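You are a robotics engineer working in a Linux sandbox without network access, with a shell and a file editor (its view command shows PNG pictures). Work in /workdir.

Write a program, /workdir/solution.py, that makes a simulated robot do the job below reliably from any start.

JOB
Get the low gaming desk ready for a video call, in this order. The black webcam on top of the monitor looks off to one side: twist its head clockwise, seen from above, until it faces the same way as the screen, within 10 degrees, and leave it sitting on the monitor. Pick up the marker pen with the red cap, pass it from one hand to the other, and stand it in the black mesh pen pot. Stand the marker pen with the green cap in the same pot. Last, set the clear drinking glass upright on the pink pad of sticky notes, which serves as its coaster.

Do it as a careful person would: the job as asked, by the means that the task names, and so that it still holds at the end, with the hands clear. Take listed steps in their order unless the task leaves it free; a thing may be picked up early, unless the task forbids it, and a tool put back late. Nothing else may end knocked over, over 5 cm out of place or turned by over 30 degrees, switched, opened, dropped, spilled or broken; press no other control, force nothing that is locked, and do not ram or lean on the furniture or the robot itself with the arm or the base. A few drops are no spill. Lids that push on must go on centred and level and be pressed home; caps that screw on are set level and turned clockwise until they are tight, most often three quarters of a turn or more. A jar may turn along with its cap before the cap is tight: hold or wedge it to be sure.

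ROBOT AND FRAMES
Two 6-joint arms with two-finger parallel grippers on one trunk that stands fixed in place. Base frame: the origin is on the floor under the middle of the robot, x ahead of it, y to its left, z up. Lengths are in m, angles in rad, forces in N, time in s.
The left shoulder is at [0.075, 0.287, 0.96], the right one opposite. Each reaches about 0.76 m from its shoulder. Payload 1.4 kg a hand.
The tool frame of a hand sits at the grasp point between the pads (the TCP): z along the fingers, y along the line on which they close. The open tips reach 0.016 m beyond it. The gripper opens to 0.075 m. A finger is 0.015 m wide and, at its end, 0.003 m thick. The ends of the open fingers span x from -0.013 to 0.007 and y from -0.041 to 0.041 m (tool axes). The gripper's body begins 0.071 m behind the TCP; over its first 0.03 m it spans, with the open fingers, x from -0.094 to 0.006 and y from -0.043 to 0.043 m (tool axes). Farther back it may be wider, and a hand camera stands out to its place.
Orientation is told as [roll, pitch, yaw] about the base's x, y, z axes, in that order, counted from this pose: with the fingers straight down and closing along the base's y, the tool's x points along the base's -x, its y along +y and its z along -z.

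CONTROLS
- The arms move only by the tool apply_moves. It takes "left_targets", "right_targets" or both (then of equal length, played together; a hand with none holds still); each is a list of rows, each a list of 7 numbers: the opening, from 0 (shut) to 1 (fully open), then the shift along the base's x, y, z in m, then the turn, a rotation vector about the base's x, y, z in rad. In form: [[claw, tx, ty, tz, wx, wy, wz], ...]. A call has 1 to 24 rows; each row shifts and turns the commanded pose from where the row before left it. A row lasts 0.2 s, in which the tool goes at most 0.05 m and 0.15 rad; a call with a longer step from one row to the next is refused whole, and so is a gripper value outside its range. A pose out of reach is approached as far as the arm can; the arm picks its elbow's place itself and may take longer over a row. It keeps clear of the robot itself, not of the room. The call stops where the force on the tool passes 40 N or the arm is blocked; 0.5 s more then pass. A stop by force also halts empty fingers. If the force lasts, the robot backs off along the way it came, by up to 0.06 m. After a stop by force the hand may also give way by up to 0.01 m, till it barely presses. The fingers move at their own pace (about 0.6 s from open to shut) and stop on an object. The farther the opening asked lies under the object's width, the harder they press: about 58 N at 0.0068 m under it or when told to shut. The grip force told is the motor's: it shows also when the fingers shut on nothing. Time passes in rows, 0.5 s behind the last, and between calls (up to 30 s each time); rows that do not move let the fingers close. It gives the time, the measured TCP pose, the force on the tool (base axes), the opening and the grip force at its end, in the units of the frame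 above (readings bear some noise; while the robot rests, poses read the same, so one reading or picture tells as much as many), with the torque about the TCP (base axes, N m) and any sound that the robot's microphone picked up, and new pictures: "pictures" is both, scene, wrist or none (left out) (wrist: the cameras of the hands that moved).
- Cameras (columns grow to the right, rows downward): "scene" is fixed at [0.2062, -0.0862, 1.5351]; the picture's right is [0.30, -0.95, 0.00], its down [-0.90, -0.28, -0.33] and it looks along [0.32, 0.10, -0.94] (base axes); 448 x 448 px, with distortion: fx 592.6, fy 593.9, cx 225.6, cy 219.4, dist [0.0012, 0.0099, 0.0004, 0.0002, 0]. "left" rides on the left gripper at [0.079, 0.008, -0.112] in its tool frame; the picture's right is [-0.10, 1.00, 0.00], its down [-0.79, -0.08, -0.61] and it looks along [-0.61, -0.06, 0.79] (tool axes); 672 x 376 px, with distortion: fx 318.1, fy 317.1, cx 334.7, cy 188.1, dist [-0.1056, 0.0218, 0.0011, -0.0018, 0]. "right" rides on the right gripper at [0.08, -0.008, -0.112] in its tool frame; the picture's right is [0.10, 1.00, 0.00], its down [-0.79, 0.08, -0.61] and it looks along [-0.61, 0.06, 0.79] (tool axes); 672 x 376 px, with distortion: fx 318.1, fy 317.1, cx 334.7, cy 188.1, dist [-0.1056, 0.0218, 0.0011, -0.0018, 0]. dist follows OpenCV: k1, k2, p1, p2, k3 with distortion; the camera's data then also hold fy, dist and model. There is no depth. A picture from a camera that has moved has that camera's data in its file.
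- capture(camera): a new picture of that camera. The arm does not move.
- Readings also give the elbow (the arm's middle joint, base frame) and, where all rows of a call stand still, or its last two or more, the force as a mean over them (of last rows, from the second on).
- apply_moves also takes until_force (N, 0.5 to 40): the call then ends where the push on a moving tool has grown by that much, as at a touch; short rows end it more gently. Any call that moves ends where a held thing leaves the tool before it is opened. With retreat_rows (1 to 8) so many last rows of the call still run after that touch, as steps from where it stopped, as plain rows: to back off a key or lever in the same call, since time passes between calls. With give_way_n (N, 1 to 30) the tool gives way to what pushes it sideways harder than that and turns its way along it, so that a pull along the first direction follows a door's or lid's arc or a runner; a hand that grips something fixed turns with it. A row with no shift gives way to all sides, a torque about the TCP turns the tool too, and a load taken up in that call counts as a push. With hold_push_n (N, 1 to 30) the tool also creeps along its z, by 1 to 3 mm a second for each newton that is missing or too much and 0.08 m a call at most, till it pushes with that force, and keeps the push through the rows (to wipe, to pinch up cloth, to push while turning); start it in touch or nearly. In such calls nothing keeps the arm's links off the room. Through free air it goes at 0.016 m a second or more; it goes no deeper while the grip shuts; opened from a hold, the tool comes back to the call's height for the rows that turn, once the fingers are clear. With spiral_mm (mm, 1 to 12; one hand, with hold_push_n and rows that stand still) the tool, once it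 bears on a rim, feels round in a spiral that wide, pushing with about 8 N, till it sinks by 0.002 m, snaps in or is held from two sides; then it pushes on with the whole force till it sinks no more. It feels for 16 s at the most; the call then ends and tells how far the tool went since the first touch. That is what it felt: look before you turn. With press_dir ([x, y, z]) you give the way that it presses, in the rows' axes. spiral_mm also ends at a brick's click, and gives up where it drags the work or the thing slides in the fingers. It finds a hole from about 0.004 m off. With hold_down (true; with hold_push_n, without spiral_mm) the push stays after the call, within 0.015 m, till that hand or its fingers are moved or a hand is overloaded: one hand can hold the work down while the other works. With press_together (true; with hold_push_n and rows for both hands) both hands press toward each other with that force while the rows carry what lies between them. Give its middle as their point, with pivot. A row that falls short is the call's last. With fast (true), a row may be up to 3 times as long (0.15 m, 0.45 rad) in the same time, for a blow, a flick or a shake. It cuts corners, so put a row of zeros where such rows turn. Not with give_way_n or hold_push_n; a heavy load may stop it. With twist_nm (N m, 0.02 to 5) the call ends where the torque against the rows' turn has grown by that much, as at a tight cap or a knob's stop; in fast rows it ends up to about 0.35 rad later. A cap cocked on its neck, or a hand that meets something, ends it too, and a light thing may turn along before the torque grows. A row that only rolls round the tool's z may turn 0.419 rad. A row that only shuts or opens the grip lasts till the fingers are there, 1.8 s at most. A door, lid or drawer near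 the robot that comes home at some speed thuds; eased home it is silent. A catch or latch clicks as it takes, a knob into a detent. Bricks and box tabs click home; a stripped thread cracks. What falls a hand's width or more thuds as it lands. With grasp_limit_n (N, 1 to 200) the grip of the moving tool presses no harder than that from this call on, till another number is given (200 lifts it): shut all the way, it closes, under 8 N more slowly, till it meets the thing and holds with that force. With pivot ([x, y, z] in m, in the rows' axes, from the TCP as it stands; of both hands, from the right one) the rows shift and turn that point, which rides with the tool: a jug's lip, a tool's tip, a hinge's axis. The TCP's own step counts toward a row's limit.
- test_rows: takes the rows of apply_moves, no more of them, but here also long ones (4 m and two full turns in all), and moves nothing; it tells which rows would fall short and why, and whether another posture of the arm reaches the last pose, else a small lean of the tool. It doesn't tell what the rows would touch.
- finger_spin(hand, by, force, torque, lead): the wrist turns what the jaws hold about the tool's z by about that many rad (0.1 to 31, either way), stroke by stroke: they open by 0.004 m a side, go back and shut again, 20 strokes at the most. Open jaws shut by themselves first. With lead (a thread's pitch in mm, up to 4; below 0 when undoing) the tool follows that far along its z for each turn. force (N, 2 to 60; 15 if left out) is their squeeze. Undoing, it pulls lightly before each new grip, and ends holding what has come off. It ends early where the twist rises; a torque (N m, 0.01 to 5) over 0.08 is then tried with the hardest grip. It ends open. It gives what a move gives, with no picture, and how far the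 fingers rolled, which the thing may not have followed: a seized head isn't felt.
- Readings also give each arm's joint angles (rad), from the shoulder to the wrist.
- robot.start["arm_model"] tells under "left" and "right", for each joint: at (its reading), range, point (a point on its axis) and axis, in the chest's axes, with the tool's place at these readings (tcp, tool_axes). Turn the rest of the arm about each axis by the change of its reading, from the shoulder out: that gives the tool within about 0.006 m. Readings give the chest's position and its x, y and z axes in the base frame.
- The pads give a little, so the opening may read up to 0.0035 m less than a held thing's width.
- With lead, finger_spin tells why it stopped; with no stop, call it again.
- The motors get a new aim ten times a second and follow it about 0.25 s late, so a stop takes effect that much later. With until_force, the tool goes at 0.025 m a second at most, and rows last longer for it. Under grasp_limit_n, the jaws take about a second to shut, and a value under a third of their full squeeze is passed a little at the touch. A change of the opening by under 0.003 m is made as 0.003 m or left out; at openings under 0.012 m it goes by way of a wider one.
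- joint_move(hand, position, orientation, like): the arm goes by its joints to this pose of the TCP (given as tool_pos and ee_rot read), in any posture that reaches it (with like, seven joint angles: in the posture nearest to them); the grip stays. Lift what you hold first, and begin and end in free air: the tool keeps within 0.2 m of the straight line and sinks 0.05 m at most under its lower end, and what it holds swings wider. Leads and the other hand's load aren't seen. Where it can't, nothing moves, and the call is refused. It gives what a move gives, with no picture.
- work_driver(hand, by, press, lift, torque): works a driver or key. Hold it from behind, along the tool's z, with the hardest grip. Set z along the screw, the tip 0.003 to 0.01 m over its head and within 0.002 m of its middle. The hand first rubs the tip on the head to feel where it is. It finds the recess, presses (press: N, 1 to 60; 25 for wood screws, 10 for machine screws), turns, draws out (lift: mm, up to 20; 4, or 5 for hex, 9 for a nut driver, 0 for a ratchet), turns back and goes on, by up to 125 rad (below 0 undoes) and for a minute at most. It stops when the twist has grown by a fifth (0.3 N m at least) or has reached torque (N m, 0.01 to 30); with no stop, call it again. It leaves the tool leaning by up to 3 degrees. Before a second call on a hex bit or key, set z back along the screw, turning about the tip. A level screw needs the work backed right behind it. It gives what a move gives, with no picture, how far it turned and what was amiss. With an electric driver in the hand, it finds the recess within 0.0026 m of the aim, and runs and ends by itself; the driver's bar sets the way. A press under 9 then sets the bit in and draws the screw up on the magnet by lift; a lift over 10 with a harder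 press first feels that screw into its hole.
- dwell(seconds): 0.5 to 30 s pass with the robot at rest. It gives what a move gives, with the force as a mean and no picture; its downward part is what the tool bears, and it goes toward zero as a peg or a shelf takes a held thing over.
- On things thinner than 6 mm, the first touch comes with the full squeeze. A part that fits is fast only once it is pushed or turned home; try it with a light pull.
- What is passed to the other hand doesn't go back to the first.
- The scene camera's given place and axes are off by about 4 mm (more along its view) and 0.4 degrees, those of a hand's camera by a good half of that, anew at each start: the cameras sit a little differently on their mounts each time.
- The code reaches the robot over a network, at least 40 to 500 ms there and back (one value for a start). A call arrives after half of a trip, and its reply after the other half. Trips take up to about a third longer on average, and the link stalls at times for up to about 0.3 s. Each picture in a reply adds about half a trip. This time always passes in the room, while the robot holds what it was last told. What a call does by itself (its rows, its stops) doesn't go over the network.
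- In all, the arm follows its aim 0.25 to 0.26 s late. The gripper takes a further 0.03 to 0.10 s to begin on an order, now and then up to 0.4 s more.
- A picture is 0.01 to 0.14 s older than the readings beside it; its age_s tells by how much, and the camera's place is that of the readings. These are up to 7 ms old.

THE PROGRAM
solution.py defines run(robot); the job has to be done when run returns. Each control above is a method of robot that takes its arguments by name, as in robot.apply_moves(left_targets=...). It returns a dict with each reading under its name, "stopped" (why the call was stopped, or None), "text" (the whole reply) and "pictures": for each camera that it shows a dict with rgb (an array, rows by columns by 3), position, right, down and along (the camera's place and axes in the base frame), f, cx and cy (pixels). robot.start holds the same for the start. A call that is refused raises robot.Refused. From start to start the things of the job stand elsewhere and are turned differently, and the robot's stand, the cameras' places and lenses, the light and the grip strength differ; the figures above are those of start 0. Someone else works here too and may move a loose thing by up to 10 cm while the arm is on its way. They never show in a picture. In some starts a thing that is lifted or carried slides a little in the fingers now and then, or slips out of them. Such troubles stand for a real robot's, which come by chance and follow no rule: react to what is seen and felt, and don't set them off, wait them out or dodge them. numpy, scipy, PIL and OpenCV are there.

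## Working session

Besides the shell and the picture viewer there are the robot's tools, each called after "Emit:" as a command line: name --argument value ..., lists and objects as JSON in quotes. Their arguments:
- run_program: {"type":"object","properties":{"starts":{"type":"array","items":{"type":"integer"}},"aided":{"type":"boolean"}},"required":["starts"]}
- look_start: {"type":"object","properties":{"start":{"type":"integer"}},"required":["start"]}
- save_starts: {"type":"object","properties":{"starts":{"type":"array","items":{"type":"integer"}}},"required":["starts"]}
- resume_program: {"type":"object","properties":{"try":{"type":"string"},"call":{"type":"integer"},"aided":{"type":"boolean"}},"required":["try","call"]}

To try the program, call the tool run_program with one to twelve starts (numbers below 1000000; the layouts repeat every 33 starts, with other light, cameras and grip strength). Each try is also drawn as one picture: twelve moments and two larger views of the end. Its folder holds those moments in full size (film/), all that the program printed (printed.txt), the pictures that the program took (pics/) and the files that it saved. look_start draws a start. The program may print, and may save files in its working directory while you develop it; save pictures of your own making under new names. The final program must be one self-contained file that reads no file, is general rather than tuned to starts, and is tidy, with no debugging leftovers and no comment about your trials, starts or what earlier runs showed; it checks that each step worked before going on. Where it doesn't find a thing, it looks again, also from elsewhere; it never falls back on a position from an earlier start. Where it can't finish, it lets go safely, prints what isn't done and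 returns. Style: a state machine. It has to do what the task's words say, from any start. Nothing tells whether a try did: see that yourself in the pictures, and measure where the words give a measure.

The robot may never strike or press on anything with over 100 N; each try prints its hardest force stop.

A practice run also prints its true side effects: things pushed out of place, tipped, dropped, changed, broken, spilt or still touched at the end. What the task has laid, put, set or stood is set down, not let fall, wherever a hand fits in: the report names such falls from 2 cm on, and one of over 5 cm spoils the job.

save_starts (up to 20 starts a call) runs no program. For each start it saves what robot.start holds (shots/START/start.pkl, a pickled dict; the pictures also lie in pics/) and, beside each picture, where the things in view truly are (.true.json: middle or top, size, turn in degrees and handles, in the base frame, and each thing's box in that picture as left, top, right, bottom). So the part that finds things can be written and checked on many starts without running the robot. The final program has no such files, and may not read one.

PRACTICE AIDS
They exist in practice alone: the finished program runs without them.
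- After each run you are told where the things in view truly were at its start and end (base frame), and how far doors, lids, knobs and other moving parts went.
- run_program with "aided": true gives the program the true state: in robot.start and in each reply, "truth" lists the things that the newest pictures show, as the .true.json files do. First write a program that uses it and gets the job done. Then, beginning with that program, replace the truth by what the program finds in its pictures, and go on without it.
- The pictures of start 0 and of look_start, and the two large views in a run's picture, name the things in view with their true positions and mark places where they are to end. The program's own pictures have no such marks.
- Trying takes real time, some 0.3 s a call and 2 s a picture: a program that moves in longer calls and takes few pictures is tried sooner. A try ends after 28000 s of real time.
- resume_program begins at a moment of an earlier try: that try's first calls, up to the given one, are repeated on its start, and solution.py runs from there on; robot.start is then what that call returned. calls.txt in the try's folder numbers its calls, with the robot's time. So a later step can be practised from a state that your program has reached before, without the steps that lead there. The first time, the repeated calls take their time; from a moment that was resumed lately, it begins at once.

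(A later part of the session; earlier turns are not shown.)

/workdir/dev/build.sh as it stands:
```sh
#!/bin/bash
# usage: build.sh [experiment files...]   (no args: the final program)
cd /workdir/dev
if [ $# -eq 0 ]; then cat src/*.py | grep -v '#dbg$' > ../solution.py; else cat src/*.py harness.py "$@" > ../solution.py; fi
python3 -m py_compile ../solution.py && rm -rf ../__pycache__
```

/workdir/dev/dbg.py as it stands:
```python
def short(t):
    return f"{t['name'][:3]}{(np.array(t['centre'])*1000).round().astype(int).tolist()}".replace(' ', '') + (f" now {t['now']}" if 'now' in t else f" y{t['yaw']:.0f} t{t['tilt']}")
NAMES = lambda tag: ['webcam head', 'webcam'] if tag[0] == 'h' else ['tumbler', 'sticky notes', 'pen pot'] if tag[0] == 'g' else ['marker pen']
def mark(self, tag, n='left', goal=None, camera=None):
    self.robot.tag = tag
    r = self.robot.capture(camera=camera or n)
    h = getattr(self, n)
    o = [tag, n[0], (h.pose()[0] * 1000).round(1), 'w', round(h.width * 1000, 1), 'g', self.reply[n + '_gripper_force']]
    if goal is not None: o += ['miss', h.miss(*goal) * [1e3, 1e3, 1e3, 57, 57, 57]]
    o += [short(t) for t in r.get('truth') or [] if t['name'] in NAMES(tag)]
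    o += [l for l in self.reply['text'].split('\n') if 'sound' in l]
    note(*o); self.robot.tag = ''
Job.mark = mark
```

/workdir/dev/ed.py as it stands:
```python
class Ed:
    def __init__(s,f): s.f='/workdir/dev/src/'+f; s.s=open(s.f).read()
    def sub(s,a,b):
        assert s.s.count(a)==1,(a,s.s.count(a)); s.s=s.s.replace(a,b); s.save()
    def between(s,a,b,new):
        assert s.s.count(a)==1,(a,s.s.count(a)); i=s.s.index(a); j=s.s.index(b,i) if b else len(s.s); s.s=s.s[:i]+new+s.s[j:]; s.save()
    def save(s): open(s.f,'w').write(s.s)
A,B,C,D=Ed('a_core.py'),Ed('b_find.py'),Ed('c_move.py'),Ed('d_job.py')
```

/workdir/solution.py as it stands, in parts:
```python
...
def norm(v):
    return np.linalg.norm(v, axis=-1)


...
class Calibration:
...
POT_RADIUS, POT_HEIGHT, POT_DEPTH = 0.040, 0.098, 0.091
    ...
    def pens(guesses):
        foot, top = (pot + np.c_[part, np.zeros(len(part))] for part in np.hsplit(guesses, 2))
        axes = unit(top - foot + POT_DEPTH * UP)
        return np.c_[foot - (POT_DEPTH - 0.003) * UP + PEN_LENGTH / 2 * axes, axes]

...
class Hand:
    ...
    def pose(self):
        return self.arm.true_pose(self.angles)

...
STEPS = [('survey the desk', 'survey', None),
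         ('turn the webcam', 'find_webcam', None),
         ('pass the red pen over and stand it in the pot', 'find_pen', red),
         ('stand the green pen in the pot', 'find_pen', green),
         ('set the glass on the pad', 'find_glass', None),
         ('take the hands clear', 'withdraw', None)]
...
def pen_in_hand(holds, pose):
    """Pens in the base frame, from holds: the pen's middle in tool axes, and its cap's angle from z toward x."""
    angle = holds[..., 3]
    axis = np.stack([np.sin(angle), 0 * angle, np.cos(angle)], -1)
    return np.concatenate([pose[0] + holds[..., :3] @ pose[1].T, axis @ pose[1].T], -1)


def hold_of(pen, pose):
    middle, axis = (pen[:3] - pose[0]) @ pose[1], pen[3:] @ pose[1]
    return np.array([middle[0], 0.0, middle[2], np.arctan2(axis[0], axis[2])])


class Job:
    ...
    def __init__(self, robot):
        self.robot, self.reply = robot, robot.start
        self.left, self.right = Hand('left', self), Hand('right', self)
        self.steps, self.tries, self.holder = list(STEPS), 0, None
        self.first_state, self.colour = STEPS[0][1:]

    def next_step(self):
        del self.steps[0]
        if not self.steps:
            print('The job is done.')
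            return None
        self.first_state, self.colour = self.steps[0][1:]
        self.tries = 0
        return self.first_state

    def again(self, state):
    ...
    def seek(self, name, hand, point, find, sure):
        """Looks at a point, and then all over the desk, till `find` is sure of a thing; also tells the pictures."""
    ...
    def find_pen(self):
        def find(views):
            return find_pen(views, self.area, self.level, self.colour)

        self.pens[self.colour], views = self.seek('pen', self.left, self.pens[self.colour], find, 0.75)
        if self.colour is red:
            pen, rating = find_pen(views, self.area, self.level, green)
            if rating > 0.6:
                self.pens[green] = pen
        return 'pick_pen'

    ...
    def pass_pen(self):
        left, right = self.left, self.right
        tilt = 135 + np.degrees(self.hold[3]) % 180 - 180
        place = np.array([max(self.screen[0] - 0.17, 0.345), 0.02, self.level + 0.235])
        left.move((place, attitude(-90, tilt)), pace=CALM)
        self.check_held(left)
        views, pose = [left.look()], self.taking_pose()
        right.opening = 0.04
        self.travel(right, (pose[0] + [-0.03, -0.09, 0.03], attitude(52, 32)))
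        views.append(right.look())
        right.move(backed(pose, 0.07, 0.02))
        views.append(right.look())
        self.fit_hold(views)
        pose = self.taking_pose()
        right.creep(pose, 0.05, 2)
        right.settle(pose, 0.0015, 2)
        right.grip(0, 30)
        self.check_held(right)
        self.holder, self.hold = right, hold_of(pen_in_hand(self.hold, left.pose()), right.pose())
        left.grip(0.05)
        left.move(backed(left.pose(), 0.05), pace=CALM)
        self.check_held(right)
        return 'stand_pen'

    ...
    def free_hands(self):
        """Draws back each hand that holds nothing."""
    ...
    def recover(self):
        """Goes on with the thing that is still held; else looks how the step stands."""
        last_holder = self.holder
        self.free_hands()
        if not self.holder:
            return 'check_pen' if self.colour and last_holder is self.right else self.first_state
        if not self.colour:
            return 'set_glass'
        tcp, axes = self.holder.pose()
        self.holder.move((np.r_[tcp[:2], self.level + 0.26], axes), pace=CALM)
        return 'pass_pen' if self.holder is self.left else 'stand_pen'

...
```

```bash
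cd /workdir; cp solution.py dev/solution_029.py; sed -n '86,112p' runs/029_start70006/calls.txt | cut -c1-150 | tr '\n' ';'; echo; cd dev; python3 - <<'E'
exec(open('ed.py').read())
D.sub('''        self.steps, self.tries, self.holder = list(STEPS), 0, None
        self.first_state, self.colour = STEPS[0][1:]
''','''        self.steps, self.tries, self.holder, self.passed = list(STEPS), 0, None, False
        self.first_state, self.colour = STEPS[0][1:]
''')
D.sub('''        self.tries = 0
        return self.first_state
''','''        self.tries, self.passed = 0, False
        return self.first_state
''')
D.sub('''        self.holder, self.hold = right, hold_of(pen_in_hand(self.hold, left.pose()), right.pose())
''','''        self.holder, self.hold, self.passed = right, hold_of(pen_in_hand(self.hold, left.pose()), right.pose()), True
''')
D.sub('''        last_holder = self.holder
        self.free_hands()
        if not self.holder:
            return 'check_pen' if self.colour and last_holder is self.right else self.first_state
''','''        self.free_hands()
        if not self.holder:
            return 'check_pen' if self.passed else self.first_state
''')
D.sub('''        self.pens[self.colour], views = self.seek('pen', self.left, self.pens[self.colour], find, 0.75)
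''','''        pen, views = self.seek('pen', self.left, self.pens[self.colour], find, 0.75)
        self.pens[self.colour] = pen
        if self.passed and norm(pen[:2] - self.pot[:2]) < POT_RADIUS and pen[2] < self.pot[2]:
            return self.next_step()
''')
E
./build.sh dbg.py
```

```text
86 183.5 s apply_moves;87 185.8 s apply_moves;88 187.8 s apply_moves;89 189.2 s apply_moves;90 191.2 s apply_moves;91 191.3 s test_rows;92 193.8 s apply_moves;93 193.8 s capture;94 195.7 s test_rows;95 199.4 s apply_moves;96 203.0 s apply_moves;97 203.0 s capture;98 204.1 s capture;99 206.5 s test_rows;100 208.5 s apply_moves;101 209.7 s apply_moves;102 210.8 s apply_moves;103 212.4 s apply_moves;104 214.2 s apply_moves;105 215.9 s apply_moves;106 217.2 s apply_moves;107 218.6 s apply_moves;108 221.2 s apply_moves;109 222.0 s joint_move;110 224.6 s apply_moves;111 227.9 s apply_moves;112 228.0 s test_rows;
```

Emit:
run_program --starts '[70006]' --aided true

```text
start 70006: the program ran to its end; ended at 412 s after 244 calls; force stops 0; side effects: none; picture: runs/030_start70006/film.png
truly, at the start (base frame, m): webcam head middle [0.513, -0.004, 0.739], turned to 40.0 degrees (shut -60.0, open 60.0); marker pen middle [0.293, -0.01, 0.409], turned -90.0 degrees; pen pot middle [0.302, -0.15, 0.357], turned -90.0 degrees; marker pen middle [0.317, -0.01, 0.409], turned -90.0 degrees; tumbler middle [0.305, -0.01, 0.354], turned -90.0 degrees; sticky notes middle [0.305, -0.245, 0.313], turned -90.0 degrees; webcam middle [0.519, -0.004, 0.695], turned -90.0 degrees
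truly, at the end (base frame, m): webcam head middle [0.513, -0.006, 0.739], turned to -1.0 degrees (shut -60.0, open 60.0); marker pen middle [0.296, -0.153, 0.374], turned 175.0 degrees; pen pot middle [0.302, -0.15, 0.357], turned -90.0 degrees; marker pen middle [0.294, -0.132, 0.378], turned 178.0 degrees; tumbler middle [0.309, -0.241, 0.364], turned -96.0 degrees; sticky notes middle [0.305, -0.245, 0.313], turned -90.0 degrees; lamp plug middle [0.209, 0.44, 0.5], turned -6.0 degrees; decimal key middle [0.377, -0.251, 0.332], slid to -0.0 (shut 0.0, open 0.004); keypad enter key middle [0.386, -0.269, 0.333], slid to -0.0 (shut 0.0, open 0.004); keypad zero key middle [0.377, -0.232, 0.332], slid to -0.0 (shut 0.0, open 0.004); forward mouse button middle [0.391, -0.312, 0.33], slid to -0.0 (shut 0.0, open 0.001); keypad three key middle [0.396, -0.251, 0.333], slid to -0.0 (shut 0.0, open 0.004); mouse middle [0.379, -0.342, 0.329], turned -99.0 degrees; forward arrow key middle [0.378, -0.209, 0.332], slid to -0.0 (shut 0.0, open 0.004); keypad two key middle [0.396, -0.232, 0.333], slid to -0.0 (shut 0.0, open 0.004); main mouse button middle [0.414, -0.331, 0.334], slid to -0.0 (shut 0.0, open 0.001)
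truly, parts that move: webcam head turns from -60 (shut) to 60 (open) degrees: 40 at the start, -1 to 40 on the way, -1 at the end; monitor screen turns from -4 (shut) to 15 (open) degrees: -0 at the start, -0.2 to -0 on the way, -0.2 at the end; back arrow key slides from 0 (shut) to 4 (open) mm: -0 at the start, -0 to -0 on the way, -0 at the end; down arrow key slides from 0 (shut) to 4 (open) mm: -0 at the start, -0 to -0 on the way, -0 at the end; up arrow key slides from 0 (shut) to 4 (open) mm: -0 at the start, -0 to -0 on the way, -0 at the end; forward arrow key slides from 0 (shut) to 4 (open) mm: -0 at the start, -0 to -0 on the way, -0 at the end; second control key slides from 0 (shut) to 4 (open) mm: -0 at the start, -0 to -0 on the way, -0 at the end; second shift key slides from 0 (shut) to 4 (open) mm: -0 at the start, -0 to -0 on the way, -0 at the end
The job is done.
```

```bash
cd /workdir/dev; ls; wc -l src/*.py; cat build.sh; cat src/d_job.py
```

```text
a.png
b.png
ba.pkl
ba.py
ba2.py
ba3.py
baS.pkl
base.py
build.sh
dbg.py
ds.pkl
ds.py
ds2.py
ds3.py
ds4.py
ds5.py
ds_old.pkl
e1.py
e2.py
e3.py
e4.py
e5.py
e6.py
ed.py
f.py
fing.py
g010.pkl
harness.py
kin.py
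kp.py
lag.py
lag2.py
lib.py
m.py
margins.py
mem.py
mont.py
o1.txt
o2.txt
off.py
off2.py
off3.py
r4.py
r5.py
r6.py
r7.py
r8.py
reach1.py
reach2.py
reach3.py
rp.py
scene0.png
scene1.png
scene2.png
sm.py
solution_025.py
solution_029.py
src
src_014
src_019
src_022
src_024
src_028
st_020_start17.pkl
st_020_start25.pkl
st_020_start26.pkl
st_020_start31.pkl
st_022_start24.pkl
st_022_start38.pkl
st_022_start39.pkl
st_022_start40.pkl
st_022_start68.pkl
summ.py
t1.py
t10.py
t11.py
t12.py
t13.py
t14.py
t15.py
t16.py
t17.py
t18.py
t19.py
t2.py
t20.py
t21.py
t22.py
t23.py
t24.py
t3.py
t4.py
t5.py
t6.py
t7.py
t8.py
t9.py
v.py
v005.pkl
v007.pkl
w.py
why.py
x1.py
x2.py
x3.py
x4.py
x5.py
x6.py
x7.py
  343 src/a_core.py
  264 src/b_find.py
  178 src/c_move.py
  611 src/d_job.py
 1396 total
#!/bin/bash
# usage: build.sh [experiment files...]   (no args: the final program)
cd /workdir/dev
if [ $# -eq 0 ]; then cat src/*.py | grep -v '#dbg$' > ../solution.py; else cat src/*.py harness.py "$@" > ../solution.py; fi
python3 -m py_compile ../solution.py && rm -rf ../__pycache__


# ---------------------------------------------------------------- the job

# Poses of the left hand, as TCP and attitude; the right hand's are their mirror image about MIDDLE_Y.
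MIDDLE_Y = -0.035
CLEAR_HEIGHT = DESK_GUESS + 0.22      # a hand this high passes over all that is loose on the desk
SURVEY = [((0.37, 0.08, 0.80), (10, 8, 10)), ((0.40, 0.22, 0.80), (-55, 20, 0)), ((0.35, 0.10, 0.66), (-5, -15, 0)),
          ((0.33, 0.06, 0.57), (15, 30, 0)), ((0.34, 0.22, 0.58), (-45, 20, 0)), ((0.33, 0.15, 0.55), (-90, 15, 0)),
          ((0.37, 0.12, 0.60), (-75, 60, 0))]
WALL_LOOKS = [((0.41, 0.17, 0.87), (-10, 45, 0)), ((0.42, 0.14, 0.93), (-15, 55, 0)), ((0.42, 0.22, 0.93), (5, 55, 0))]
PARKED = (0.35, 0.25, 0.86), (-10, 10, 0)
DESK_LOOKS = [(0, -5, 0.24), (-45, 15, 0.19), (-90, 15, 0.17)]      # yaw, tilt and distance from the thing
WATCH = (-90, 35, 0.28)     # the same, for the left hand while the right one works

WEBCAM_LEAN = 0.05      # the webcam sits on the monitor leaning back by this much
GLASS_OPENING, GLASS_WEIGHT = 0.02, 3.2
PINCH_DEPTHS = (0.007, 0.002, -0.003)       # of the TCP under the glass's rim; the lesser ones gain reach

# Each step: what it does, its first state, and the colour of its pen.
STEPS = [('survey the desk', 'survey', None),
         ('turn the webcam', 'find_webcam', None),
         ('pass the red pen over and stand it in the pot', 'find_pen', red),
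         ('stand the green pen in the pot', 'find_pen', green),
         ('set the glass on the pad', 'find_glass', None),
         ('take the hands clear', 'withdraw', None)]
TRIES = 6


def around(place, reach):
    return place[0] - reach, place[0] + reach, place[1] - reach, place[1] + reach


def pen_in_hand(holds, pose):
    """Pens in the base frame, from holds: the pen's middle in tool axes, and its cap's angle from z toward x."""
    angle = holds[..., 3]
    axis = np.stack([np.sin(angle), 0 * angle, np.cos(angle)], -1)
    return np.concatenate([pose[0] + holds[..., :3] @ pose[1].T, axis @ pose[1].T], -1)


def hold_of(pen, pose):
    middle, axis = (pen[:3] - pose[0]) @ pose[1], pen[3:] @ pose[1]
    return np.array([middle[0], 0.0, middle[2], np.arctan2(axis[0], axis[2])])


class Job:
    """The states of the job: each does its part, checks it and tells the state to go on with."""

    def __init__(self, robot):
        self.robot, self.reply = robot, robot.start
        self.left, self.right = Hand('left', self), Hand('right', self)
        self.steps, self.tries, self.holder, self.passed = list(STEPS), 0, None, False
        self.first_state, self.colour = STEPS[0][1:]

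    def next_step(self):
        del self.steps[0]
        if not self.steps:
            print('The job is done.')
            return None
        self.first_state, self.colour = self.steps[0][1:]
        self.tries, self.passed = 0, False
        return self.first_state

    def again(self, state):
        """Goes back to an earlier state, unless the step has been tried too often."""
        self.tries += 1
        return state if self.tries <= TRIES else 'give_up'

    # ------------------------------------------------------------ getting about and looking

    def other(self, hand):
        return self.right if hand is self.left else self.left

    def mirrored(self, hand, tcp, angles):
        if hand is self.left:
            return np.array(tcp), attitude(*angles)
        return np.array([tcp[0], 2 * MIDDLE_Y - tcp[1], tcp[2]]), attitude(-angles[0], angles[1], -angles[2])

    def aside(self, hand):
        side = 1 if hand is self.left else -1
        return np.array([0.35, 0.29 * side, 0.66]), attitude(-30 * side, 20)

    def way_to(self, hand, goal):
        """Poses that lead to a goal over the things on the desk and round the robot's chest."""
        (tcp, axes), clear, way = hand.pose(), CLEAR_HEIGHT, []
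        if tcp[2] < clear:
            way.append((np.r_[tcp[:2], clear], axes))
        if (tcp[2] > 0.72) != (goal[0][2] > 0.72):
            way.append(self.aside(hand))
        if goal[0][2] < clear:
            way.append((np.r_[goal[0][:2], clear], goal[1]))
        return *way, goal

    def travel(self, hand, goal):
        hand.move(*self.way_to(hand, goal))

    def make_way(self, hand):
        """Takes a hand from over the middle of the desk."""
        tcp = hand.pose()[0]
        if abs(tcp[1]) < 0.24 or tcp[2] < CLEAR_HEIGHT:
            self.travel(hand, self.aside(hand))

    def look_at(self, hand, point, yaw, tilt, distance):
        """A picture of a point of the desk, from as near to the given side, tilt and distance as the arm gets."""
        yaw, target = yaw if hand is self.left else -yaw, np.r_[point[:2], self.level + 0.1]
        shifts = grid(np.arange(-0.1, 0.11, 0.02), [0.0], np.arange(0, 0.2, 0.02))
        for shift in shifts[np.argsort(norm(shifts), kind='stable')]:
            tcp = target - attitude(yaw, tilt) @ [-0.025, 0, distance] + shift
            sight = target - tcp
            slant = np.arctan2(sight @ heading(np.radians(yaw)), -sight[2])
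            pose = tcp, attitude(yaw, np.degrees(slant - 0.025 / distance))
            front = np.max(hand_balls(*pose, FULL_OPENING) @ [1, 0, 0, 1])
            if front < self.screen[0] - 0.03 and hand.can_follow(*self.way_to(hand, pose)):
                hand.opening = FULL_OPENING
                self.travel(hand, pose)
                break
        return hand.look()

    def seek(self, name, hand, point, find, sure):
        """Looks at a point, and then all over the desk, till `find` is sure of a thing; also tells the pictures."""
        views, row = [], np.mean(self.area[:2]) - 0.02
        for looker, place in ((hand, point), (self.right, (row, MIDDLE_Y - 0.13)), (self.left, (row, MIDDLE_Y + 0.13))):
            self.make_way(self.other(looker))
            for look in DESK_LOOKS:
                views.append(self.look_at(looker, place, *look))
                if len(views) > 1:
                    thing, rating = find(views[-3:])
                    note('seek', name, thing[:3] * 1000, thing[3:] * 57.3, round(rating, 2))  #dbg
                    if rating > sure:
                        return thing, views[-3:]
        raise Trouble(f'the {name} was not found')

    def holds(self, hand):
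        """Whether the jaws are shut on something as wide as this step's pen, or as the glass's wall."""
        low, high = (0.012, 0.023) if self.colour else (0.001, 0.009)
        return hand.opening == 0 and low < hand.width < high

    def check_held(self, hand):
        if not self.holds(hand):
            raise Trouble(f'the {"pen" if self.colour else "glass"} is not in the {hand.name} hand')

    def pot_in(self, views):
        return find_vessel(rate_pot, views, self.area, self.level + POT_HEIGHT, apart=self.glass)

    # ------------------------------------------------------------ survey

    def survey(self):
        self.calibration, views = Calibration([self.left.arm, self.right.arm]), []
        self.travel(self.left, (np.array([0.34, 0.26, 0.95]), attitude(0)))
        for hand in (self.right, self.left):
            hand.opening = FULL_OPENING
            for place in WALL_LOOKS:
                self.travel(hand, self.mirrored(hand, *place))
                mount = camera_mount(hand.picture())
                if mount is not None:
                    hand.arm.mount = mount
                    break
            hand.opening = 0.003
            for place in SURVEY:
                hand.move(backed(self.mirrored(hand, *place), 0, 0.01 * self.tries))
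                views.append(hand.picture())
                self.calibration.add(views[-1])
            self.travel(hand, self.mirrored(hand, *PARKED))
        if self.calibration.solve(20, 0.1) > 0.002:
            raise Trouble('the pictures of the survey do not agree')
        self.screen, self.screen_yaw = self.calibration.screen()
        self.area = np.repeat(self.screen[:2], 2) + [-0.29, -0.06, -0.36, 0.25]
        views = [view for index, view in enumerate(views) if index % len(SURVEY) in (2, 4, 5)]
        self.pad, pad_rating = find_pad(views, self.area, DESK_GUESS, 0.008)
        rim = self.pad[2] - PAD_HEIGHT + POT_HEIGHT
        self.pot, pot_rating = find_vessel(rate_pot, views, self.area, [rim - 0.003, rim + 0.003], 0.003)
        if pad_rating < 0.4 or pot_rating < 0.4:
            raise Trouble('the pad and the pot were not found')
        self.level = self.pot[2] - POT_HEIGHT
        self.glass = find_vessel(rate_glass, views, self.area, self.level + GLASS_HEIGHT, apart=self.pot)[0]
        self.pens = {colour: find_pen(views, self.area, self.level, colour)[0] for colour in (red, green)}
        note('survey', self.screen * 1000, self.pad[:3] * 1000, round(pad_rating, 2), self.pot * 1000, round(pot_rating, 2), self.glass * 1000, *[p[:3] * 1000 for p in self.pens.values()])  #dbg
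        return self.next_step()

    # ------------------------------------------------------------ webcam

    def fit_head(self, views, seeds):
        up = unit(UP + WEBCAM_LEAN * heading(self.screen_yaw))
        head = search(lambda guesses: rate(rate_head, views, guesses, up), seeds, [0.003] * 3 + [0.1], 8)[0]
        head[3] = (head[3] - self.screen_yaw + np.pi / 2) % np.pi - np.pi / 2 + self.screen_yaw
        note('head', head[:3] * 1000, np.degrees(head[3] - self.screen_yaw).round(1), [round(float(rate_head(v, head[None], up)[0]), 2) for v in views])  #dbg
        return head, best_rating(rate_head, views, head, up)

    def find_webcam(self):
        """Finds the webcam on the monitor's top, and so also checks which way it faces."""
        left, face, views = self.left, self.screen[0], []
        left.opening = FULL_OPENING
        seeds = grid([face + 0.01, face + 0.022], np.arange(-0.15, 0.22, 0.004), np.arange(0.71, 0.77, 0.004),
                     np.radians([-30, 0, 30, 60]))
        for y, z, yaw in ((0.14, 0.85, -25), (0.03, 0.85, 0), (0.09, 0.86, -10), (-0.02, 0.85, -5)):
            self.travel(left, (np.array([max(face - 0.09, 0.41), y, z + 0.005 * self.tries]), attitude(yaw, 32)))
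            views.append(left.look())
            if len(views) > 1:
                self.head, rating = self.fit_head(views, seeds)
                if rating > 0.52:
                    self.mark('head')  #dbg
                    return 'twist_webcam' if abs(self.head[3] - self.screen_yaw) > np.radians(5) else self.next_step()
        raise Trouble('the webcam was not found')

    def head_grip(self, yaw, tilt, lean, sink=0.0):
        """The hand's pose on the webcam's head when that has this yaw; tilt and lean in degrees."""
        leaning = turn(np.radians(lean) * np.cross(UP, heading(self.screen_yaw)))
        return (self.head[:3] + (0.004 - sink) * UP - 0.002 * heading(yaw),
                leaning @ attitude(np.degrees(yaw) - 90, tilt))

    def twist_webcam(self):
        """Turns the head while pressing it down a little, which keeps its clip seated on the monitor."""
        left = self.left
        for hold in ((40, 2), (44, 0), (46, -3), (46, -4.5), (47, -6)):
            if left.reaches(*self.head_grip(self.screen_yaw, *hold)):
                break
        pose = self.head_grip(self.head[3], *hold)
        left.opening = 0.065
        left.move(backed(pose, 0.06, 0.04))
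        left.look()
        left.move(backed(pose, 0.05), pace=CALM)
        left.look()
        self.head = self.fit_head(self.calibration.views[-4:], self.head[None])[0]
        pose = self.head_grip(self.head[3], *hold)
        left.creep(pose, 0.05, 2)
        left.settle(pose)
        left.grip(0, 12)
        self.mark('hgrip', 'left', pose)  #dbg
        if abs(left.width - HEAD_DEPTH) < 0.008:
            end = self.screen_yaw - np.copysign(np.radians(2), self.head[3] - self.screen_yaw)
            left.move(*[self.head_grip(yaw, *hold, sink=0.005) for yaw in np.linspace(self.head[3], end, 10)],
                      pace=SLOW, free=False)
            pose = self.head_grip(end, *hold)
        self.leave_webcam(pose)
        return self.again('find_webcam')

    def leave_webcam(self, pose):
        self.left.grip(FULL_OPENING)
        self.left.move(*[backed((pose[0] - [nearer, 0, 0], pose[1]), back, rise)
                         for nearer, back, rise in ((0.012, 0.02, 0.045), (0.06, 0.04, 0.09))], pace=SLOW)

    # ------------------------------------------------------------ pens

    def other_pen(self):
        return self.pens[green if self.colour is red else red]

    def find_pen(self):
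        def find(views):
            return find_pen(views, self.area, self.level, self.colour)

        pen, views = self.seek('pen', self.left, self.pens[self.colour], find, 0.75)
        self.pens[self.colour] = pen
        if self.passed and norm(pen[:2] - self.pot[:2]) < POT_RADIUS and pen[2] < self.pot[2]:
            return self.next_step()
        if self.colour is red:
            pen, rating = find_pen(views, self.area, self.level, green)
            if rating > 0.6:
                self.pens[green] = pen
        return 'pick_pen'

    def pen_grip(self):
        """The left hand's pose on the pen, and its opening: narrow and off to one side where a pen lies next to it."""
        pen, other = self.pens[self.colour], self.other_pen()
        axes = attitude(np.degrees(np.arctan2(pen[4], pen[3])), 25)
        tcp = pen[:3] - 0.005 * pen[3:] + 0.007 * UP
        tcp[2] = max(tcp[2], self.level + 0.019)
        if gap(pen_balls(pen), pen_balls(other)) > 0.015:
            return (tcp, axes), 0.034
        return (tcp + 0.002 * np.sign((pen[:3] - other[:3]) @ axes[:, 1]) * axes[:, 1], axes), 0.024

    def pick_pen(self):
        left, colour, views = self.left, self.colour, []
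< truncated lines 393-448 >
...ose[0] + [-0.03, -0.09, 0.03], attitude(52, 32)))
        views.append(right.look())
        right.move(backed(pose, 0.07, 0.02))
        views.append(right.look())
        self.fit_hold(views)
        pose = self.taking_pose()
        right.creep(pose, 0.05, 2)
        right.settle(pose, 0.0015, 2)
        self.mark('take', 'right', pose)  #dbg
        right.grip(0, 30)
        self.check_held(right)
        self.holder, self.hold, self.passed = right, hold_of(pen_in_hand(self.hold, left.pose()), right.pose()), True
        left.grip(0.05)
        left.move(backed(left.pose(), 0.05), pace=CALM)
        self.mark('taken', 'right')  #dbg
        self.check_held(right)
        return 'stand_pen'

    def standing_pose(self, yaw, lean, ahead, aside):
        """The right hand's pose, and the pen's, with the pen's foot on the pot's floor and its top leaning back."""
        forward = heading(np.radians(yaw))
        axes = attitude(yaw, lean + (np.degrees(self.hold[3]) + 90) % 180 - 90)
        pen = pen_in_hand(self.hold * [1, 0, 1, 1], (np.zeros(3), axes))
        foot = self.pot + ahead * forward + aside * np.cross(UP, forward) - (POT_DEPTH - 0.002) * UP
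        tcp = foot + PEN_LENGTH / 2 * np.sign(pen[5]) * pen[3:] - pen[:3]
        return (tcp, axes), np.r_[tcp + pen[:3], pen[3:]]

    def way_into_pot(self, yaw, lean, ahead, aside):
        """The hand's and the pen's poses on the way down: upright over the pot, and leaning ever more within it."""
        for height, share in ((0.145, 0), (0.1, 0), (0.07, 0.3), (0.035, 0.7), (0.012, 1), (0.0, 1)):
            pose, pen = self.standing_pose(yaw, share * lean, ahead - height * np.tan(np.radians(lean)), aside)
            yield backed(pose, 0, height), pen + np.r_[height * UP, 0, 0, 0]

    def plan_standing(self):
        """The way to stand the pen that leaves the most room, and leans it away from the glass and the pad."""
        things = np.r_[vessel_balls(self.pot), vessel_balls(self.glass), pen_balls(self.other_pen())]

        def room(pose, pen):
            return gap(np.r_[pen_balls(pen), hand_balls(*pose, 0.028)], things)

        def merit(way, places):
            top = self.pot[:2] - 0.06 * heading(np.radians(way[0]))[:2]
            return min(0.008, *(room(*place) for place in places)) + 1e-4 * way[1] \
                + 0.04 * min(norm(top - self.pad[:2]), norm(top - self.glass[:2]))

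        ways = grid(np.arange(-30, 61, 15), [11, 17], np.arange(-0.012, 0.021, 0.004), np.arange(-0.024, 0.025, 0.003))
        ways = sorted(ways, key=lambda way: -merit(way, [self.standing_pose(*way)]))[:400]
        for way in sorted(ways, key=lambda way: -merit(way, self.way_into_pot(*way))):
            poses = [pose for pose, _ in self.way_into_pot(*way)]
            if self.right.can_follow(*poses):
                note('way', way * [1, 1, 1e3, 1e3], 'room', [round(1e3 * room(*p), 1).item() for p in self.way_into_pot(*way)])  #dbg
                return poses
        raise Trouble('the pot is out of reach')

    def stand_pen(self):
        left, right = self.left, self.right
        self.look_at(left, self.pot + [0, 0.03, 0], *WATCH)
        right.move(self.plan_standing()[0], pace=CALM)
        self.check_held(right)
        views = [left.look(), right.look()]
        self.fit_hold(views)
        pot, rating = self.pot_in(views[:1])
        note('pot', pot * 1000, round(rating, 2))  #dbg
        if rating < 0.3:
            raise Trouble('the pot was not seen')
        if norm(pot - self.pot) > 0.01:
            self.pot = pot
            return self.again('stand_pen')
        self.lower_pen()
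        return 'check_pen'

    def lower_pen(self):
        right, poses = self.right, self.plan_standing()
        right.move(*poses[:2], pace=CALM)
        right.settle(poses[1], 0.0015)
        for index, pose in enumerate(poses[2:]):
            right.move(pose, pace=CALM, free=index == 0)
        self.mark('in', 'right', pose)  #dbg
        right.grip(0.028)
        self.holder = None
        right.move(backed(pose, 0.012, 0.03), poses[0], pace=CALM)

    def check_pen(self):
        views = [self.look_at(self.left, self.pot + [0, 0.03, 0], *WATCH)]
        for look in ((0, 5, 0.17), (-50, 25, 0.17), (-90, 30, 0.17)):
            views.append(self.look_at(self.right, self.pot, *look))
            pot, rating = self.pot_in(views)
            pen, pen_rating = find_potted_pen(views, pot, self.colour)
            note('check', pot * 1000, round(rating, 2), pen * 1000, round(pen_rating, 2), round(cap_rating(views, pen, self.colour), 2))  #dbg
            self.mark('checked', 'right')  #dbg
            if rating > 0.3 and pen_rating > 0.4 and cap_rating(views, pen, self.colour) > 0.5:
                self.pot, self.pens[self.colour] = pot, pen
                return self.next_step()
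        return self.again('find_pen')

    # ------------------------------------------------------------ glass

    def find_glass(self):
        """Finds the glass and the pad, and so also checks whether the one stands on the other."""
        hand = self.left if self.glass[1] > MIDDLE_Y else self.right
        self.glass = self.seek('glass', hand, self.glass,
                               lambda views: find_glass(views, self.area, self.level, self.pot), 0.4)[0]
        self.pad = self.seek('pad', self.right, self.pad, lambda views: find_pad(views, self.area, self.level), 0.5)[0]
        self.mark('gfound', 'right')  #dbg
        if norm(self.glass - self.place_on_pad()) < 0.009:
            return self.next_step()
        return 'pick_glass'

    def place_on_pad(self):
        return np.r_[self.pad[:2], self.level + PAD_HEIGHT + GLASS_HEIGHT]

    def glass_grip(self, hand, rim, yaw, tilt, depth):
        """The pose that pinches the glass's wall on the hand's own side, the TCP so deep under the rim."""
        side, forward = 1 if hand is self.left else -1, heading(np.radians(yaw))
        return (rim[:3] + side * (GLASS_RADIUS - 0.003) * np.cross(UP, forward) - 0.004 * forward - depth * UP,
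                turn(-side * GLASS_TAPER * forward) @ attitude(yaw, tilt))

    def glass_grips(self, hand, rim, ways):
        """Those of the ways to pinch the glass at a place that a hand reaches, the best first."""
        things = np.vstack([vessel_balls(self.pot), *map(pen_balls, self.pens.values())])
        rooms = np.array([min(gap(hand_balls(*backed(self.glass_grip(hand, rim, *way), back), GLASS_OPENING), things)
                              for back in (0, 0.015, 0.03)) for way in ways])
        merits = np.minimum(rooms, 0.015) - 5e-5 * np.abs(ways[:, 0]) - 1e-4 * np.abs(ways[:, 1] - 30) + 2 * ways[:, 2]
        return (ways[index] for index in np.argsort(-merits)
                if rooms[index] > 0.002 and hand.reaches(*self.glass_grip(hand, rim, *ways[index]), 0.012))

    def carry_poses(self, hand, start, taking, goal, setting):
        """The poses of a carry, from taking the glass to setting it down: over the pens, unless it is a short one."""
        first, last = self.glass_grip(hand, start, *taking), self.glass_grip(hand, goal, *setting)
        top = max(self.level + 0.24 * (norm(goal - start) > 0.07), first[0][2] + 0.02, last[0][2] + 0.02)
        return first, (np.r_[first[0][:2], top], first[1]), (np.r_[last[0][:2], top], last[1]), last

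    def plan_carry(self, hand, start, goal, depths=PINCH_DEPTHS[:1]):
        """The ways in which a hand takes the glass at one place and sets it at another; None if it can't."""
        yaws = np.arange(-45, 61, 7.5)
        for taking in self.glass_grips(hand, start, grid(yaws, np.arange(10, 41, 5), depths)):
            pose = self.glass_grip(hand, start, *taking)
            if hand.can_follow(*self.way_to(hand, backed(pose, 0.04, 0.06)), backed(pose, 0.04), pose, margin=0.012):
                for setting in self.glass_grips(hand, goal, grid(yaws, taking[1:2], taking[2:])):
                    poses = self.carry_poses(hand, start, taking, goal, setting)
                    if hand.can_follow(backed(pose, 0, 0.12), *poses, margin=0.012):
                        return hand, taking, goal, setting
        return None

    def halfway_place(self):
        """A free place for the glass beside the pot, as little out of line with the pad as the right hand needs."""
        y = max(self.pot[1] + 0.092, self.glass[1] - 0.15)
        places = grid(self.pad[0] + np.array([0, -0.008, 0.008, -0.015, 0.015]), [y], [self.level + GLASS_HEIGHT])
        for depths in (PINCH_DEPTHS[:1], PINCH_DEPTHS[1:2], PINCH_DEPTHS[2:]):
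            for place in places:
                if all(self.plan_carry(self.right, place + [off, 0.003, 0], self.place_on_pad(), depths)
                       for off in (-0.003, 0.003)):
                    return place
        return places[0]

    def plan_glass(self):
        """Straight to the pad where a hand reaches both places well, else first to a place nearer the right hand."""
        on_pad, farther = self.place_on_pad(), self.glass + [0.002, 0.002, 0]
        plan = self.plan_carry(self.right, farther, on_pad) or self.plan_carry(self.left, self.glass, on_pad)
        if not plan and self.glass[1] > self.pot[1] + 0.105:
            plan = self.plan_carry(self.left, self.glass, self.halfway_place())
        plan = plan or self.plan_carry(self.right, farther, on_pad, PINCH_DEPTHS) \
            or self.plan_carry(self.right, self.glass, on_pad, PINCH_DEPTHS)
        if not plan:
            raise Trouble('the glass cannot be brought to the pad')
        return plan

    def pick_glass(self):
        self.make_way(self.left)
        self.make_way(self.right)
        hand, self.taking, self.goal, self.setting = self.plan_glass()
        note('plan', hand.name, self.taking * [1, 1, 1e3], self.goal * 1000, self.setting[0])  #dbg
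        pose = self.glass_grip(hand, self.glass, *self.taking)
        hand.opening = GLASS_OPENING
        self.travel(hand, backed(pose, 0.04, 0.06))
        hand.move(backed(pose, 0.04), pace=CALM)
        view = hand.look()
        glass, rating = find_vessel(rate_glass, [view], around(self.glass, 0.012), self.glass[2])
        note('near', glass * 1000, round(rating, 2))  #dbg
        # The pot and the pens may hide part of the glass: a faint likeness will do if it confirms the place.
        if rating < (0.18 if norm(glass - self.glass) < 0.006 else 0.3):
            raise Trouble('the glass is not where it was seen')
        self.glass = glass
        pose = self.glass_grip(hand, self.glass, *self.taking)
        hand.settle(backed(pose, 0.036), 0.0015, 3)
        hand.creep(pose, 0.036, 6)
        hand.settle(pose, 0.0015, 2)
        self.mark('gat', hand.name, pose)  #dbg
        hand.grip(0, 40)
        self.mark('ggrip', hand.name, pose)  #dbg
        self.check_held(hand)
        self.holder, self.taken_at = hand, pose
        hand.load_at = (self.glass - GLASS_HEIGHT / 2 * UP - pose[0]) @ pose[1]
        hand.move(backed(pose, 0, 0.002), pace=SLOW, free=False, load=GLASS_WEIGHT)
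        hand.move(backed(pose, 0, 0.02), pace=SLOW)
        self.mark('gup', hand.name, backed(pose, 0, 0.02))  #dbg
        self.check_held(hand)
        return 'set_glass'

    def set_glass(self):
        hand = self.holder
        (top, _), *way, pose = self.carry_poses(hand, self.glass, self.taking, self.goal, self.setting)[1:]
        tcp, axes = hand.pose()
        hand.move((np.r_[tcp[:2], top[2]], axes), *way, backed(pose, 0, 0.02), pace=CALM)
        self.mark('ghover', hand.name, backed(pose, 0, 0.02))  #dbg
        self.check_held(hand)
        self.set_down(hand, pose)
        self.glass = self.goal
        return self.again('find_glass')

    def set_down(self, hand, pose):
        """Lowers what a hand holds till the desk bears it, which is early if it has slid in the fingers; lets go."""
        hand.settle(backed(pose, 0, 0.018), 0.0015, 3)
        for rise in (0.012, 0.008, 0.004, 0.0):
            hand.move(backed(pose, 0, rise), pace=SLOW, free=False)
            if hand.miss(*backed(pose, 0, rise))[2] < -0.003:
                break
        self.mark('gdown', hand.name, pose)  #dbg
        pose = backed(pose, 0, -hand.miss(*pose)[2])
        hand.move(backed(pose, 0, -0.002), pace=SLOW, free=False, load=0.0)
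        self.mark('grest', hand.name, pose)  #dbg
        hand.grip(hand.width + 0.011)
        self.holder = None
        hand.move(backed(pose, 0.015, 0.03), backed(pose, 0.02, 0.08), pace=CALM)
        self.mark('gout', hand.name)  #dbg

    # ------------------------------------------------------------ trouble, and ending

    def free_hands(self):
        """Draws back each hand that holds nothing."""
        if self.first_state == 'survey':
            self.left.arm.trust_readings()
            self.right.arm.trust_readings()
        if self.holder and not self.holds(self.holder):
            self.holder = None
        if self.first_state == 'find_webcam' and self.left.pose()[0][0] > self.screen[0] - 0.05:
            self.leave_webcam(self.left.pose())
        for hand in (self.right, self.left):
            if hand is not self.holder:
                hand.load = 0.0
                if hand.opening == 0:
                    hand.grip(hand.width + 0.011)
                self.make_way(hand)

    def recover(self):
        """Goes on with the thing that is still held; else looks how the step stands."""
        self.free_hands()
        if not self.holder:
            return 'check_pen' if self.passed else self.first_state
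        if not self.colour:
            return 'set_glass'
        tcp, axes = self.holder.pose()
        self.holder.move((np.r_[tcp[:2], self.level + 0.26], axes), pace=CALM)
        return 'pass_pen' if self.holder is self.left else 'stand_pen'

    def withdraw(self):
        self.free_hands()
        return self.next_step()

    def give_up(self):
        """Puts down what is held: where it was taken, or in the glass if it is a pen that has changed hands."""
        print('Not done:', '; '.join(step[0] for step in self.steps))
        self.free_hands()
        if self.holder is self.right and self.colour:
            self.pot = self.glass + 0.01 * UP
            self.lower_pen()
        elif self.holder:
            self.holder.move(*self.way_to(self.holder, backed(self.taken_at, 0, 0.02)), pace=CALM)
            self.set_down(self.holder, self.taken_at)
        self.free_hands()
        return None


def run(robot):
    job = Job(robot)
    state = job.first_state
    while state:
        note('==', state, 'call', LOG.n)  #dbg
        try:
            state = getattr(job, state)()
        except (Trouble, robot.Refused, np.linalg.LinAlgError, cv2.error) as trouble:
            print(f'{state}: {trouble}')
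            note('TROUBLE', trouble); job.mark('trouble', 'left'); job.mark('trouble', 'right'); job.mark('trouble', 'left', None, 'scene')  #dbg
            state = None if state == 'give_up' else job.again('recover')
```

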